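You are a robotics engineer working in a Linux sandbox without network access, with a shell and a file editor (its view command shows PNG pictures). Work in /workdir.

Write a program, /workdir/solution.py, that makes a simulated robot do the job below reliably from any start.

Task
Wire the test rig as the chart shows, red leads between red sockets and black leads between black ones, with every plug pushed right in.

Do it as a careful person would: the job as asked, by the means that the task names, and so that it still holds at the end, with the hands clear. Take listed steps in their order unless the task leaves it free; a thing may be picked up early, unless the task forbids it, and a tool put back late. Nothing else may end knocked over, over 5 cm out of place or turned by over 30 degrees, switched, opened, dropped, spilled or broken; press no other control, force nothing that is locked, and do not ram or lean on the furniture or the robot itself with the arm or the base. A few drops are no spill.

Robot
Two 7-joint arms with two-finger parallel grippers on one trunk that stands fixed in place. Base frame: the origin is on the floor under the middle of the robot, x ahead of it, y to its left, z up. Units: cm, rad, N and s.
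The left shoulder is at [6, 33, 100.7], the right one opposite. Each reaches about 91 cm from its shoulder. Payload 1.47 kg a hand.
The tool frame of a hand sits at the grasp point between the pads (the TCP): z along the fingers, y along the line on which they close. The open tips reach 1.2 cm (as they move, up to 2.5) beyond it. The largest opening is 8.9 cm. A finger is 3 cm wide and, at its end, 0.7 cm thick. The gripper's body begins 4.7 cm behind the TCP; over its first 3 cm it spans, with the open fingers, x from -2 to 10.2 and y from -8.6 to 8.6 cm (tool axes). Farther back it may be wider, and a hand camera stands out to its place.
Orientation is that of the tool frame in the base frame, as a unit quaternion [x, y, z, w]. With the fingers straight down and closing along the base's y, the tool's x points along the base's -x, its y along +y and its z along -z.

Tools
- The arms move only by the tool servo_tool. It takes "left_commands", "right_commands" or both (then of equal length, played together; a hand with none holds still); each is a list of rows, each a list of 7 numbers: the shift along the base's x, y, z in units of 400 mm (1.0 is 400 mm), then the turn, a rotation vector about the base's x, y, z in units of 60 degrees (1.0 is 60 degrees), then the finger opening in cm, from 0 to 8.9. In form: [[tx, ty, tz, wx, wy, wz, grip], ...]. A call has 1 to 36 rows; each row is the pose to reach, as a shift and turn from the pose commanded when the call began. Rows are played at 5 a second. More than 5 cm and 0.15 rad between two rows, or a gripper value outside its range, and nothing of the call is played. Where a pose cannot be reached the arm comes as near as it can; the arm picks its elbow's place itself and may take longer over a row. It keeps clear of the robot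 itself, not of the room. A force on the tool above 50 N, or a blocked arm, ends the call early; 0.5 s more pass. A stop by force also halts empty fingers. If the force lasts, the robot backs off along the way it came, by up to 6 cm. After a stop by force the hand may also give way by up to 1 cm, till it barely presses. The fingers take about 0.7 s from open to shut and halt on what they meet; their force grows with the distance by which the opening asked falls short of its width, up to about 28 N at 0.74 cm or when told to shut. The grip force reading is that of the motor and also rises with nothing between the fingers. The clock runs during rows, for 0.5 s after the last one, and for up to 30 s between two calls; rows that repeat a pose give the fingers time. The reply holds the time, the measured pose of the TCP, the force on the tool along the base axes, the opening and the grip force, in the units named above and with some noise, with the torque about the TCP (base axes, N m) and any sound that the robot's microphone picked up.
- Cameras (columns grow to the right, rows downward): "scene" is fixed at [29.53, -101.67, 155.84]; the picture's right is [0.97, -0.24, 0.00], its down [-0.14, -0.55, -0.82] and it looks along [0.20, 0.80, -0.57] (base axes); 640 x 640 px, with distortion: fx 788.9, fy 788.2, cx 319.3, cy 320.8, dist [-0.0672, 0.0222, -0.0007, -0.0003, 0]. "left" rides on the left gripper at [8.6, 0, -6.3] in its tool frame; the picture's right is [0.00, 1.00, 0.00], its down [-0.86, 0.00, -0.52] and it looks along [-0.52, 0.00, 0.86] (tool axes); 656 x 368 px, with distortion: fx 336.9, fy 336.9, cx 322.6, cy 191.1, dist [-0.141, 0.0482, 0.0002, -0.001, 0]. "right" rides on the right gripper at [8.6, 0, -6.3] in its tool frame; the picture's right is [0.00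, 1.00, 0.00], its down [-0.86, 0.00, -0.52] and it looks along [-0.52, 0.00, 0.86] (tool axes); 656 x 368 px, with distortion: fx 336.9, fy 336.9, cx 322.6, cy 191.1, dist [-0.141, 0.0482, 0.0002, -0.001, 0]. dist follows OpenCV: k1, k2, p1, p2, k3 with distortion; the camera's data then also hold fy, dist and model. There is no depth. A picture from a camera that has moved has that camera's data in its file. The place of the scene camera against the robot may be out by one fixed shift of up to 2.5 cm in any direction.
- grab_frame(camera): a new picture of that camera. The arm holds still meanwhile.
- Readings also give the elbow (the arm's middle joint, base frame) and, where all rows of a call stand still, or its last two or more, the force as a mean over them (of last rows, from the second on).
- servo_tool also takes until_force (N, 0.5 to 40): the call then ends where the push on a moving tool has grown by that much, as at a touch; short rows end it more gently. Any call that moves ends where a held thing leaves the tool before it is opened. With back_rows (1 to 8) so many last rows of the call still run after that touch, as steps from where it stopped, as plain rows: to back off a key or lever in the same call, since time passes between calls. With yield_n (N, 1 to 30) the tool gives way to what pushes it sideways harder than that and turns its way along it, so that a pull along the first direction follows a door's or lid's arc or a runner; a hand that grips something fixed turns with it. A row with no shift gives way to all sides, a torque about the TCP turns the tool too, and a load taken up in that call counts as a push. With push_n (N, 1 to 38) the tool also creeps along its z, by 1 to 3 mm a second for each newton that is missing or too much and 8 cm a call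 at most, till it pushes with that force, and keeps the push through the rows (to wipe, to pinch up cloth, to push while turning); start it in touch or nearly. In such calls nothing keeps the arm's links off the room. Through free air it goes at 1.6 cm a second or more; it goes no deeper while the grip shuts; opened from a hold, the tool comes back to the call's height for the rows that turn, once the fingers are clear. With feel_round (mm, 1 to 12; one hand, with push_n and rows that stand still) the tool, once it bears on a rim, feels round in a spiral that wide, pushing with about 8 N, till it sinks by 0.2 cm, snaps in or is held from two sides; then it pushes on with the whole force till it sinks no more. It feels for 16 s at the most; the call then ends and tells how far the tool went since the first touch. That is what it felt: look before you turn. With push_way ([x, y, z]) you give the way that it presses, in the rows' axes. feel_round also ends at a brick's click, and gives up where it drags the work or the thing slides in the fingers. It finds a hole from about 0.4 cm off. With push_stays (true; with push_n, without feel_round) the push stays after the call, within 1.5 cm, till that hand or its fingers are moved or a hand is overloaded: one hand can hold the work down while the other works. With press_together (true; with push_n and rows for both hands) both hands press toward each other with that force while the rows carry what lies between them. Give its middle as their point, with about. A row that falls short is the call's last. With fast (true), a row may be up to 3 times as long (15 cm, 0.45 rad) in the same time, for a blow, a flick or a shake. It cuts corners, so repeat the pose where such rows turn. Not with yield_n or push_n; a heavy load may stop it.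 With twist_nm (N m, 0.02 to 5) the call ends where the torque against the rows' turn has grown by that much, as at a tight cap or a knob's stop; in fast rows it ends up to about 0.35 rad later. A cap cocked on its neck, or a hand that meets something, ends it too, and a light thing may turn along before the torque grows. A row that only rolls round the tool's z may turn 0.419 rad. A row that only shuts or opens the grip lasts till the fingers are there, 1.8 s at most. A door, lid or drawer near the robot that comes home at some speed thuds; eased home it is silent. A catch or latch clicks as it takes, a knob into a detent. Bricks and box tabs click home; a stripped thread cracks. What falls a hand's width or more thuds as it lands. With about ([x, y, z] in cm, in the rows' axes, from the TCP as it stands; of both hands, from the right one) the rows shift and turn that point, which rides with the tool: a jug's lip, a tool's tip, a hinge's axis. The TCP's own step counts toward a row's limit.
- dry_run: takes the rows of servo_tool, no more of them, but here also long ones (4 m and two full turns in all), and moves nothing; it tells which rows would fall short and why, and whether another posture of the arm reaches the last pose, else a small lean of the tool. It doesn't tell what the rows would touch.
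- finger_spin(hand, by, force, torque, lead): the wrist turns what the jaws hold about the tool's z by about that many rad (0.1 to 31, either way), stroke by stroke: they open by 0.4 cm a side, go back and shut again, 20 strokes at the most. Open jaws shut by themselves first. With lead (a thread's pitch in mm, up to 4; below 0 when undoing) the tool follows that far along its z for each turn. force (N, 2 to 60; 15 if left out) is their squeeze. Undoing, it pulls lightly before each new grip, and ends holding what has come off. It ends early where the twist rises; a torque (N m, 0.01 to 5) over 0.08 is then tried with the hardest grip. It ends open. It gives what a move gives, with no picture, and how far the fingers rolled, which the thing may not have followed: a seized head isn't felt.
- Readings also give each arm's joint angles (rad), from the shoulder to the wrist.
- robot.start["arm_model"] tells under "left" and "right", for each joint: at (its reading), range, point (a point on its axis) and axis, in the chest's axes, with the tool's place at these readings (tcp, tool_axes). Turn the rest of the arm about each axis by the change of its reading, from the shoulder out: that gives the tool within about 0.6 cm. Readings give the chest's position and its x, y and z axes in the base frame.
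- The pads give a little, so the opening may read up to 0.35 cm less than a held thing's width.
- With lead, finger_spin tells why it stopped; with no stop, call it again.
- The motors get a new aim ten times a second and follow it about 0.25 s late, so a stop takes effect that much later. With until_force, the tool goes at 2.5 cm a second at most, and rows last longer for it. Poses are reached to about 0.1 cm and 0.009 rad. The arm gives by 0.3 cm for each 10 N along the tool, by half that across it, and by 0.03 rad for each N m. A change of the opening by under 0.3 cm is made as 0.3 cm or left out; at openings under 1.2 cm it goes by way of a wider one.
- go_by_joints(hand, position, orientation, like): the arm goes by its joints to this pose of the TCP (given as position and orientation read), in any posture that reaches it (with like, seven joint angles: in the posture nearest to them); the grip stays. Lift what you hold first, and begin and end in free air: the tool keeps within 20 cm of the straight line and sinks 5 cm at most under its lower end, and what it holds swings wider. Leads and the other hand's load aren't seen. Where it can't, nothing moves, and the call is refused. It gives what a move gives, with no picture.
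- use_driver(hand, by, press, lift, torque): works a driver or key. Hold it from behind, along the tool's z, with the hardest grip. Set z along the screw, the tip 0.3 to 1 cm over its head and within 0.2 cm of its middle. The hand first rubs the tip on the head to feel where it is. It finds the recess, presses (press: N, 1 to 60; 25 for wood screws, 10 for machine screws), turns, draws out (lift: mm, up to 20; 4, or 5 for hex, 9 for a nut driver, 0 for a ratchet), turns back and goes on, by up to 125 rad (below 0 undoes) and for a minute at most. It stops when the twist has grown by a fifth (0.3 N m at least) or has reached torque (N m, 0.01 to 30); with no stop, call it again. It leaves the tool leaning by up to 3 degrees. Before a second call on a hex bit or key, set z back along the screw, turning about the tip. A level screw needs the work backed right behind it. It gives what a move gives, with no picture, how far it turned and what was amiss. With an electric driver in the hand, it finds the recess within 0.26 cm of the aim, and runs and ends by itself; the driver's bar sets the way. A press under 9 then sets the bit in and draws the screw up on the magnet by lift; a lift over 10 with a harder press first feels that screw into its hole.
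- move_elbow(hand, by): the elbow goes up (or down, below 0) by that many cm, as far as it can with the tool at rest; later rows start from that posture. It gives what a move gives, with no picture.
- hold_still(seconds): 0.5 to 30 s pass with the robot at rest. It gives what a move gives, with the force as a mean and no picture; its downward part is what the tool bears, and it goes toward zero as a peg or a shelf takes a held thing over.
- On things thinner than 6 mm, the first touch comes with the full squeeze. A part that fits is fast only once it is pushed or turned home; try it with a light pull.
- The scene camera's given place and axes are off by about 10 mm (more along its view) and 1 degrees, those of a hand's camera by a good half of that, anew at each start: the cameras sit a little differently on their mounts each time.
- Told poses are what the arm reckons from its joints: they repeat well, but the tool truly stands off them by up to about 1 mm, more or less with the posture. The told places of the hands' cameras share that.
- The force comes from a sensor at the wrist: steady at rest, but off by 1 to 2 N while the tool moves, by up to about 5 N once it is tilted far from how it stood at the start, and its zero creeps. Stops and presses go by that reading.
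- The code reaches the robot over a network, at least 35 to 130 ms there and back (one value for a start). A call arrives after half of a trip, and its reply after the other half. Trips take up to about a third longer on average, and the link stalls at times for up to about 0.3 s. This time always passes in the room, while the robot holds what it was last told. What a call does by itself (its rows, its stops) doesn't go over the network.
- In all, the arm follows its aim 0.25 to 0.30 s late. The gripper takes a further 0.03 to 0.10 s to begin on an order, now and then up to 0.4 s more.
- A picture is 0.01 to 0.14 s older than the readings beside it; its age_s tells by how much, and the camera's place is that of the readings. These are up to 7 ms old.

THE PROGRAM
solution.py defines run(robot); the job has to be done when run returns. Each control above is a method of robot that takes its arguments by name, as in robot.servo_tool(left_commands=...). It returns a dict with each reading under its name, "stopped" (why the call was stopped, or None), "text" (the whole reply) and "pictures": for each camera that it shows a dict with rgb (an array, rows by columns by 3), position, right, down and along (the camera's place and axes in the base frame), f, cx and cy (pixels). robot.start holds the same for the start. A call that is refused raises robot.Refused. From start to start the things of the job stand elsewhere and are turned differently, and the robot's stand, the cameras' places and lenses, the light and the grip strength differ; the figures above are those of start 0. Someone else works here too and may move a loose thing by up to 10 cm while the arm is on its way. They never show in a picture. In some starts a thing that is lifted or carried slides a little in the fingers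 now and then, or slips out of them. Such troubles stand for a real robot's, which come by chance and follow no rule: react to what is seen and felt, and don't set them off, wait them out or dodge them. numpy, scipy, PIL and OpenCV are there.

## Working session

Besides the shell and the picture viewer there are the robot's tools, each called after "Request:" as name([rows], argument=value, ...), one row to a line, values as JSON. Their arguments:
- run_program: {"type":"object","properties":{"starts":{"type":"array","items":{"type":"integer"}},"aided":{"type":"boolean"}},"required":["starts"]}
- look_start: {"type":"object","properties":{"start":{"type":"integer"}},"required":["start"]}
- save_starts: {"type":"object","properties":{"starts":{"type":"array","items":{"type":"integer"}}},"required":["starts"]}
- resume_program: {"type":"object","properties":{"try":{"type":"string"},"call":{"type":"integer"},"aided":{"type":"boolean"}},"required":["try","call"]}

Start 0 reads:
time: 0.0
left_position: [47.65, 25.01, 100.09]
left_orientation: [0.0, 1.0, 0.0, 0.0]
left_contact_force: [0.0, 0.0, 0.0]
left_moment: [0.0, 0.0, 0.0]
left_gripper_width: 8.89
left_grip_force: 0.0
left_joint angles: [0.81, -0.208, -0.574, 2.126, -0.12, 1.192, -2.852]
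left_elbow: [6.91, 36.21, 130.31]
right_position: [36.54, -13.94, 109.87]
right_orientation: [0.0, 1.0, 0.001, 0.0]
right_contact_force: [0.0, 0.0, 0.0]
right_moment: [0.0, 0.0, 0.0]
right_gripper_width: 8.89
right_grip_force: 0.1
right_joint angles: [1.014, -0.426, -0.353, 2.049, -0.143, 1.496, -2.44]
right_elbow: [3.49, -40.4, 129.41]
chest position: [0.0, -0.01, 100.72]
chest axes: [[1.0, 0.0, 0.0], [0.0, 1.0, 0.0], [0.0, 0.0, 1.0]]
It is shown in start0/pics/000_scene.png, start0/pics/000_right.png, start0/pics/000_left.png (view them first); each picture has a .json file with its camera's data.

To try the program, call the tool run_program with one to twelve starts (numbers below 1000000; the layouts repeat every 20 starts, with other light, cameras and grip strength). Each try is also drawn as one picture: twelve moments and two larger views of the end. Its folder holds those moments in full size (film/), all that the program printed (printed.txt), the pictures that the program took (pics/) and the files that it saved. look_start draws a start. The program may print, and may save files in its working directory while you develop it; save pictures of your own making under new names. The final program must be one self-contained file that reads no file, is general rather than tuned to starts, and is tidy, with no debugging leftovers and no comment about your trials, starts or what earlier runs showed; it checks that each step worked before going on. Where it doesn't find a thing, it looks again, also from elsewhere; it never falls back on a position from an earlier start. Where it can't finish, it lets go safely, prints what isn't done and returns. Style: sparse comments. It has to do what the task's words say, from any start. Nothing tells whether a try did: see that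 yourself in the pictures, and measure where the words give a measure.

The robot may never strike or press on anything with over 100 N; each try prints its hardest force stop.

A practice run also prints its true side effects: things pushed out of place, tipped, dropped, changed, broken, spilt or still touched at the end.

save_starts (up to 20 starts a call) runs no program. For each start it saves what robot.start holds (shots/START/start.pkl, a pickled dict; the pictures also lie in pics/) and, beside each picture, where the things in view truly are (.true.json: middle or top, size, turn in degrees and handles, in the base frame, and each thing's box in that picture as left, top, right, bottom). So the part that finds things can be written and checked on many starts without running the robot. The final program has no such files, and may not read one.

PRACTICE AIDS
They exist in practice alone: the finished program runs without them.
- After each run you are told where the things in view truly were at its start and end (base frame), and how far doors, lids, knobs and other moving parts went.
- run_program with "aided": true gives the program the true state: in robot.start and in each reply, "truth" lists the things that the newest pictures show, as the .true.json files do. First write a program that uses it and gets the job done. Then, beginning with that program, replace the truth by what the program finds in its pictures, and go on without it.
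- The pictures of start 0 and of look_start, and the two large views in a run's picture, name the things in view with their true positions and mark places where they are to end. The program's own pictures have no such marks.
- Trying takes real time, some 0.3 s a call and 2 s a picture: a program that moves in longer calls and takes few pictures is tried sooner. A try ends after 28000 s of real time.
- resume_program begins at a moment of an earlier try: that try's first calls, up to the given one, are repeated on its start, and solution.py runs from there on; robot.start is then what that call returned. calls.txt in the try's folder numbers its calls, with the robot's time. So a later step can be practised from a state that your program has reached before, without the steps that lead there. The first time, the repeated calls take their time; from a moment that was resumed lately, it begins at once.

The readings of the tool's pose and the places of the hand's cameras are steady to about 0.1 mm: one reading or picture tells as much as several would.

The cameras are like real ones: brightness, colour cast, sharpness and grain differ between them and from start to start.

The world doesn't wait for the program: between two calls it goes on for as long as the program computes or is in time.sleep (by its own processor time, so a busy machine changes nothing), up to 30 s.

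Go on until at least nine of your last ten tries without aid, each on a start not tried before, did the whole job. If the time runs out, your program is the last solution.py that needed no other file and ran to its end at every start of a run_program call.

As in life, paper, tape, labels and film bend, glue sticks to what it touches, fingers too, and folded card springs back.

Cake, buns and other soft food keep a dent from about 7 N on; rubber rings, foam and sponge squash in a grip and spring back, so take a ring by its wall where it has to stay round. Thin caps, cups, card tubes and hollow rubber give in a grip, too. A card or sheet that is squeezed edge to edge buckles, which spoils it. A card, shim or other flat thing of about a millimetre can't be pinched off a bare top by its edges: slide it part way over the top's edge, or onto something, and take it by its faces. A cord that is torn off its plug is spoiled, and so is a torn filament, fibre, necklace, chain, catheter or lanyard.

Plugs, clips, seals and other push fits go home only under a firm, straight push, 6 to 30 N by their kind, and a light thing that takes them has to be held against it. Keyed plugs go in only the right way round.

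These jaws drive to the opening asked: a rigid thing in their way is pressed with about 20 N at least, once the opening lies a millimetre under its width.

```bash
cd /workdir; ls -laR . | head -50; cat start0/pics/*.json; nproc; python3 -c "import cv2, numpy, scipy; print(cv2.__version__, numpy.__version__, scipy.__version__)"; pip list 2>/dev/null
```

```text
.:
total 16
drwxr-xr-x  4 agent agent 4096 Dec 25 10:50 .
drwxr-xr-x 22 root  root  4096 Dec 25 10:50 ..
drwxr-xr-x  2 agent agent 4096 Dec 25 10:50 pics
drwxr-xr-x  3 agent agent 4096 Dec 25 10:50 start0

./pics:
total 8
drwxr-xr-x 2 agent agent 4096 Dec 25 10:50 .
drwxr-xr-x 4 agent agent 4096 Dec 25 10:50 ..

./start0:
total 12
drwxr-xr-x 3 agent agent 4096 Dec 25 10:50 .
drwxr-xr-x 4 agent agent 4096 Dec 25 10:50 ..
drwxr-xr-x 2 agent agent 4096 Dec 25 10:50 pics

./start0/pics:
total 1328
drwxr-xr-x 2 agent agent   4096 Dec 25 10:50 .
drwxr-xr-x 3 agent agent   4096 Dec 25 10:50 ..
-rw-r--r-- 1 agent agent    268 Jan  1  1970 000_left.json
-rw-r--r-- 1 agent agent 361730 Jan  1  1970 000_left.png
-rw-r--r-- 1 agent agent    272 Jan  1  1970 000_right.json
-rw-r--r-- 1 agent agent 336525 Jan  1  1970 000_right.png
-rw-r--r-- 1 agent agent    276 Jan  1  1970 000_scene.json
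-rw-r--r-- 1 agent agent 632706 Jan  1  1970 000_scene.png
{"position": [38.96, 25.03, 106.55], "right": [-0.001, 1.0, 0.0007], "down": [0.8557, 0.0005, 0.5174], "along": [0.5174, 0.0011, -0.8557], "f": 336.9, "cx": 322.6, "cy": 191.1, "fy": 336.9, "dist": [-0.141, 0.0482, 0.0002, -0.001, 0], "model": "radial", "age_s": 0.04}{"position": [27.88, -13.93, 116.32], "right": [-0.0005, 1.0, 0.0016], "down": [0.8556, -0.0004, 0.5177], "along": [0.5177, 0.0016, -0.8556], "f": 336.9, "cx": 322.6, "cy": 191.1, "fy": 336.9, "dist": [-0.141, 0.0482, 0.0002, -0.001, 0], "model": "radial", "age_s": 0.023}{"position": [29.53, -101.67, 155.84], "right": [0.9699, -0.2435, 0.0], "down": [-0.1386, -0.552, -0.8222], "along": [0.2002, 0.7975, -0.5691], "f": 788.9, "cx": 319.3, "cy": 320.8, "fy": 788.2, "dist": [-0.0672, 0.0222, -0.0007, -0.0003, 0], "model": "radial", "age_s": 0.04}2
4.12.0 2.3.5 1.16.1
```

View /workdir/start0/pics/000_scene.png

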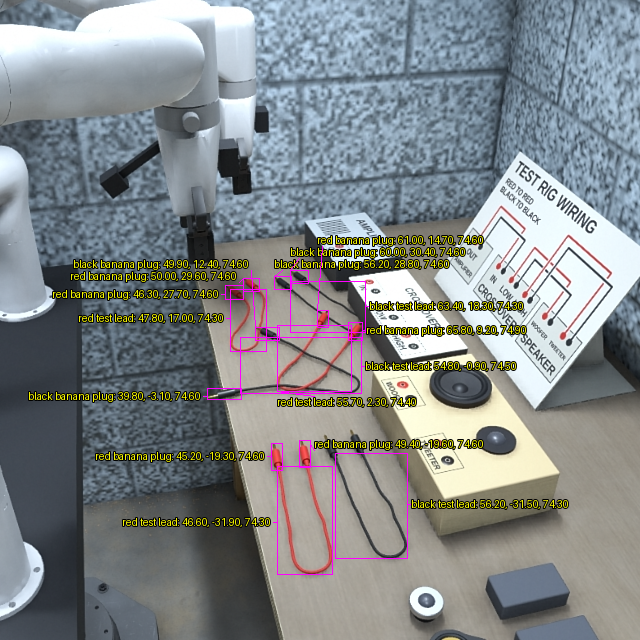

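View /workdir/start0/pics/000_right.png

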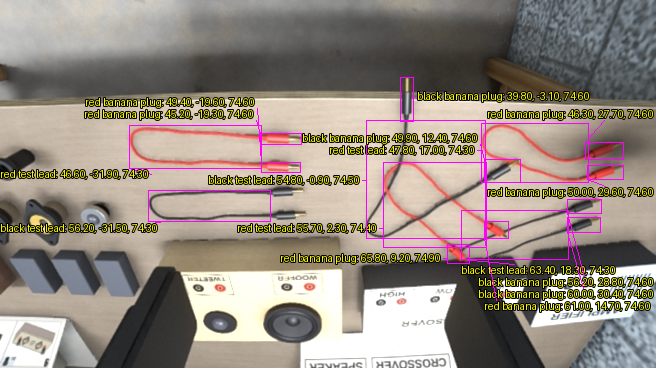

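View /workdir/start0/pics/000_left.png

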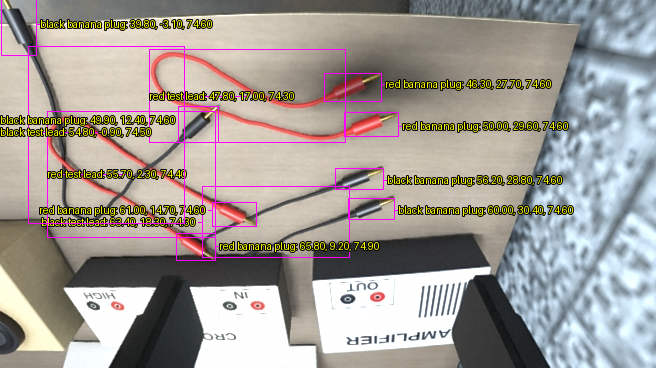

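Request:
save_starts(starts=[0,1,2,3,4,5,6,7,8,9,10,11,12,13,14,15,16,17,18,19])

```text
shots/0: start.pkl, pics/000_scene.true.json, pics/000_right.true.json, pics/000_left.true.json
shots/1: start.pkl, pics/000_scene.true.json, pics/000_right.true.json, pics/000_left.true.json
shots/2: start.pkl, pics/000_scene.true.json, pics/000_right.true.json, pics/000_left.true.json
shots/3: start.pkl, pics/000_scene.true.json, pics/000_right.true.json, pics/000_left.true.json
shots/4: start.pkl, pics/000_scene.true.json, pics/000_right.true.json, pics/000_left.true.json
shots/5: start.pkl, pics/000_scene.true.json, pics/000_right.true.json, pics/000_left.true.json
shots/6: start.pkl, pics/000_scene.true.json, pics/000_right.true.json, pics/000_left.true.json
shots/7: start.pkl, pics/000_scene.true.json, pics/000_right.true.json, pics/000_left.true.json
shots/8: start.pkl, pics/000_scene.true.json, pics/000_right.true.json, pics/000_left.true.json
shots/9: start.pkl, pics/000_scene.true.json, pics/000_right.true.json, pics/000_left.true.json
shots/10: start.pkl, pics/000_scene.true.json, pics/000_right.true.json, pics/000_left.true.json
shots/11: start.pkl, pics/000_scene.true.json, pics/000_right.true.json, pics/000_left.true.json
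shots/12: start.pkl, pics/000_scene.true.json, pics/000_right.true.json, pics/000_left.true.json
shots/13: start.pkl, pics/000_scene.true.json, pics/000_right.true.json, pics/000_left.true.json
shots/14: start.pkl, pics/000_scene.true.json, pics/000_right.true.json, pics/000_left.true.json
shots/15: start.pkl, pics/000_scene.true.json, pics/000_right.true.json, pics/000_left.true.json
shots/16: start.pkl, pics/000_scene.true.json, pics/000_right.true.json, pics/000_left.true.json
shots/17: start.pkl, pics/000_scene.true.json, pics/000_right.true.json, pics/000_left.true.json
shots/18: start.pkl, pics/000_scene.true.json, pics/000_right.true.json, pics/000_left.true.json
shots/19: start.pkl, pics/000_scene.true.json, pics/000_right.true.json, pics/000_left.true.json
```

```bash
cd /workdir; ls -la shots/0 shots/0/pics; python3 -c "
import pickle,json
d=pickle.load(open('shots/0/start.pkl','rb'))
for k,v in d.items():
    if k=='pictures':
        for c,p in v.items():
            print(c,{a:(b if a!='rgb' else b.shape) for a,b in p.items()})
    else: print(k,v)
"; cat shots/0/pics/000_scene.true.json
```

```text
shots/0:
total 2632
drwxr-xr-x  3 agent agent    4096 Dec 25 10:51 .
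drwxr-xr-x 22 agent agent    4096 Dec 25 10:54 ..
drwxr-xr-x  2 agent agent    4096 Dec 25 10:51 pics
-rw-r--r--  1 agent agent 2682259 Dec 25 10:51 start.pkl

shots/0/pics:
total 1284
drwxr-xr-x 2 agent agent   4096 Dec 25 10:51 .
drwxr-xr-x 3 agent agent   4096 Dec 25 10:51 ..
-rw-r--r-- 1 agent agent    268 Jan  1  1970 000_left.json
-rw-r--r-- 1 agent agent 350728 Jan  1  1970 000_left.png
-rw-r--r-- 1 agent agent   2754 Jan  1  1970 000_left.true.json
-rw-r--r-- 1 agent agent    272 Jan  1  1970 000_right.json
-rw-r--r-- 1 agent agent 316913 Jan  1  1970 000_right.png
-rw-r--r-- 1 agent agent   2879 Jan  1  1970 000_right.true.json
-rw-r--r-- 1 agent agent    276 Jan  1  1970 000_scene.json
-rw-r--r-- 1 agent agent 607662 Jan  1  1970 000_scene.png
-rw-r--r-- 1 agent agent   2880 Jan  1  1970 000_scene.true.json
stopped None
text time: 0.0
left_position: [47.65, 25.01, 100.09]
left_orientation: [0.0, 1.0, 0.0, 0.0]
left_contact_force: [0.0, 0.0, 0.0]
left_moment: [0.0, 0.0, 0.0]
left_gripper_width: 8.89
left_grip_force: 0.0
left_joint angles: [0.81, -0.208, -0.574, 2.126, -0.12, 1.192, -2.852]
left_elbow: [6.91, 36.21, 130.31]
right_position: [36.54, -13.94, 109.87]
right_orientation: [0.0, 1.0, 0.001, 0.0]
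right_contact_force: [0.0, 0.0, 0.0]
right_moment: [0.0, 0.0, 0.0]
right_gripper_width: 8.89
right_grip_force: 0.1
right_joint angles: [1.014, -0.426, -0.353, 2.049, -0.143, 1.496, -2.44]
right_elbow: [3.49, -40.4, 129.41]
chest position: [0.0, -0.01, 100.72]
chest axes: [[1.0, 0.0, 0.0], [0.0, 1.0, 0.0], [0.0, 0.0, 1.0]]
time 0.0
left_position [47.65, 25.01, 100.09]
left_orientation [0.0, 1.0, 0.0, 0.0]
left_contact_force [0.0, 0.0, 0.0]
left_moment [0.0, 0.0, 0.0]
left_gripper_width 8.89
left_grip_force 0.0
left_joint angles [0.81, -0.208, -0.574, 2.126, -0.12, 1.192, -2.852]
left_elbow [6.91, 36.21, 130.31]
right_position [36.54, -13.94, 109.87]
right_orientation [0.0, 1.0, 0.001, 0.0]
right_contact_force [0.0, 0.0, 0.0]
right_moment [0.0, 0.0, 0.0]
right_gripper_width 8.89
right_grip_force 0.1
right_joint angles [1.014, -0.426, -0.353, 2.049, -0.143, 1.496, -2.44]
right_elbow [3.49, -40.4, 129.41]
chest position [0.0, -0.01, 100.72]
chest axes [[1.0, 0.0, 0.0], [0.0, 1.0, 0.0], [0.0, 0.0, 1.0]]
scene {'position': array([  29.53, -101.67,  155.84]), 'right': array([ 0.9699, -0.2435,  0.    ]), 'down': array([-0.1386, -0.552 , -0.8222]), 'along': array([ 0.2002,  0.7975, -0.5691]), 'f': 788.9, 'cx': 319.3, 'cy': 320.8, 'fy': 788.2, 'dist': array([-0.0672,  0.0222, -0.0007, -0.0003,  0.    ]), 'model': 'radial', 'age_s': 0.04, 'rgb': (640, 640, 3)}
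right {'position': array([ 27.88, -13.93, 116.32]), 'right': array([-5.0e-04,  1.0e+00,  1.6e-03]), 'down': array([ 8.556e-01, -4.000e-04,  5.177e-01]), 'along': array([ 0.5177,  0.0016, -0.8556]), 'f': 336.9, 'cx': 322.6, 'cy': 191.1, 'fy': 336.9, 'dist': array([-0.141 ,  0.0482,  0.0002, -0.001 ,  0.    ]), 'model': 'radial', 'age_s': 0.023, 'rgb': (368, 656, 3)}
left {'position': array([ 38.96,  25.03, 106.55]), 'right': array([-1.e-03,  1.e+00,  7.e-04]), 'down': array([8.557e-01, 5.000e-04, 5.174e-01]), 'along': array([ 0.5174,  0.0011, -0.8557]), 'f': 336.9, 'cx': 322.6, 'cy': 191.1, 'fy': 336.9, 'dist': array([-0.141 ,  0.0482,  0.0002, -0.001 ,  0.    ]), 'model': 'radial', 'age_s': 0.04, 'rgb': (368, 656, 3)}
arm_model {'left': {'at': [0.81018, -0.207, -0.57456, 2.12651, -0.1206, 1.19241, -2.85117], 'range': [[-3.05433, 3.05433], [-2.02458, 2.05949], [-3.05433, 3.05433], [-0.05236, 3.15905], [-3.05433, 3.05433], [-1.65806, 3.10669], [-3.05433, 3.05433]], 'point': [[6.0, 33.0, 0.0], [6.0, 33.0, 0.0], [1.85, 37.36, 28.67], [6.89, 36.2, 29.58], [40.38, 27.18, 24.06], [40.38, 27.18, 24.06], [47.65, 25.01, 14.36]], 'axis': [[0.0, 0.0, -1.0], [0.7244, 0.6894, 0.0], [0.1417, -0.1489, -0.9787], [0.2413, 0.964, -0.1117], [-0.8903, 0.2657, 0.3698], [0.286, 0.9582, 0.0001], [0.0004, -0.0002, 1.0]], 'slides': [False, False, False, False, False, False, False], 'tcp': [47.65, 25.01, -0.62], 'tool_axes': [[-1.0, -0.0003, 0.0004], [-0.0003, 1.0, 0.0002], [-0.0004, 0.0002, -1.0]]}, 'right': {'at': [1.01386, -0.42673, -0.35221, 2.04867, -0.14277, 1.49627, -2.43945], 'range': [[-3.05433, 3.05433], [-2.02458, 2.05949], [-3.05433, 3.05433], [-0.05236, 3.15905], [-3.05433, 3.05433], [-1.65806, 3.10669], [-3.05433, 3.05433]], 'point': [[6.0, -33.0, 0.0], [6.0, -33.0, 0.0], [-0.41, -43.29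, 26.67], [3.5, -40.44, 28.71], [30.73, -18.88, 33.84], [30.73, -18.88, 33.84], [36.54, -13.96, 24.15]], 'axis': [[0.0, 0.0, 1.0], [-0.8489, 0.5286, 0.0], [-0.2188, -0.3513, 0.9103], [-0.6308, 0.7627, 0.1428], [0.7617, 0.6438, -0.0736], [-0.6455, 0.7638, 0.0008], [0.0001, 0.0011, -1.0]], 'slides': [False, False, False, False, False, False, False], 'tcp': [36.54, -13.94, 9.17], 'tool_axes': [[-1.0, 0.0005, -0.0001], [0.0005, 1.0, 0.0011], [0.0001, 0.0011, -1.0]]}}
{"time_s": 0.0, "things": [{"name": "red test lead", "centre": [47.8, 17.0, 74.3], "corners": [[43.5, 9.5, 74.2], [46.4, 8.9, 74.2], [51.0, 27.2, 74.6], [47.4, 25.3, 74.6]], "top_z": 74.6, "box": [230, 289, 266, 351]}, {"name": "red banana plug", "centre": [46.3, 27.7, 74.6], "size": [1.3, 1.3, 5.5], "yaw": -156.0, "tilt": 90, "foot_top_z": [74.0, 75.3], "box": [225, 285, 243, 299]}, {"name": "red banana plug", "centre": [50.0, 29.6, 74.6], "size": [1.3, 1.3, 5.5], "yaw": 24.0, "tilt": 90, "foot_top_z": [74.0, 75.3], "box": [243, 278, 259, 291]}, {"name": "black test lead", "centre": [63.4, 18.3, 74.3], "corners": [[57.2, 26.4, 74.6], [65.9, 9.9, 74.2], [68.6, 11.6, 74.2], [61.1, 28.1, 74.6]], "top_z": 74.6, "box": [290, 281, 365, 332]}, {"name": "black banana plug", "centre": [56.2, 28.8, 74.6], "size": [1.3, 1.3, 5.5], "yaw": -157.0, "tilt": 90, "foot_top_z": [74.0, 75.3], "box": [274, 276, 291, 289]}, {"name": "black banana plug", "centre": [60.0, 30.4, 74.6], "size": [1.3, 1.3, 5.5], "yaw": 30.0, "tilt": 90, "foot_top_z": [74.0, 75.3], "box": [290, 270, 308, 283]}, {"name": "red test lead", "centre": [55.7, 2.3, 74.4], "corners": [[49.1, -2.2, 74.2], [52.1, -4.8, 74.8], [64.1, 7.2, 74.8], [59.7, 12.6, 74.6]], "top_z": 74.8, "box": [277, 325, 351, 391]}, {"name": "red banana plug", "centre": [61.0, 14.7, 74.6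], "size": [1.3, 1.3, 5.5], "yaw": -32.0, "tilt": 90, "foot_top_z": [73.8, 75.4], "box": [317, 310, 328, 327]}, {"name": "red banana plug", "centre": [65.8, 9.2, 74.9], "size": [1.3, 1.3, 5.5], "yaw": -29.0, "tilt": 94, "foot_top_z": [73.9, 75.9], "box": [348, 322, 362, 340]}, {"name": "black test lead", "centre": [54.8, -0.9, 74.5], "corners": [[42.4, -2.9, 74.7], [60.5, -6.8, 74.2], [62.2, -3.7, 74.3], [51.5, 10.4, 74.6]], "top_z": 74.7, "box": [240, 337, 361, 393]}, {"name": "black banana plug", "centre": [39.8, -3.1, 74.6], "size": [1.3, 1.3, 5.5], "yaw": -81.0, "tilt": 89, "foot_top_z": [73.7, 75.5], "box": [207, 388, 241, 399]}, {"name": "black banana plug", "centre": [49.9, 12.4, 74.6], "size": [1.3, 1.3, 5.5], "yaw": 38.0, "tilt": 90, "foot_top_z": [73.8, 75.5], "box": [255, 327, 279, 340]}, {"name": "red test lead", "centre": [46.6, -31.9, 74.3], "corners": [[44.4, -40.0, 74.2], [47.6, -40.1, 74.2], [49.3, -22.1, 74.6], [45.1, -21.9, 74.6]], "top_z": 74.6, "box": [277, 466, 332, 574]}, {"name": "red banana plug", "centre": [45.2, -19.3, 74.6], "size": [1.3, 1.3, 5.5], "yaw": 139.0, "tilt": 90, "foot_top_z": [74.0, 75.3], "box": [271, 443, 282, 470]}, {"name": "red banana plug", "centre": [49.4, -19.6, 74.6], "size": [1.3, 1.3, 5.5], "yaw": 175.0, "tilt": 90, "foot_top_z": [74.0, 75.3], "box": [299, 440, 310, 467]}, {"name": "black test lead", "centre": [56.2, -31.5, 74.3], "corners": [[53.6, -21.7, 74.6], [55.3, -40.2, 74.2], [58.4, -39.6, 74.2], [57.8, -21.5, 74.6]], "top_z": 74.6, "box": [335, 453, 407, 558]}]}
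```

```bash
cd /workdir; mkdir -p v; python3 -c "
from PIL import Image
for g in range(5):
    im=Image.new('RGB',(1280,1280))
    for k in range(4):
        s=g*4+k
        im.paste(Image.open(f'shots/{s}/pics/000_scene.png'),((k%2)*640,(k//2)*640))
    im.save(f'v/scene{g}.png')
"
```

```text
(no output)
```

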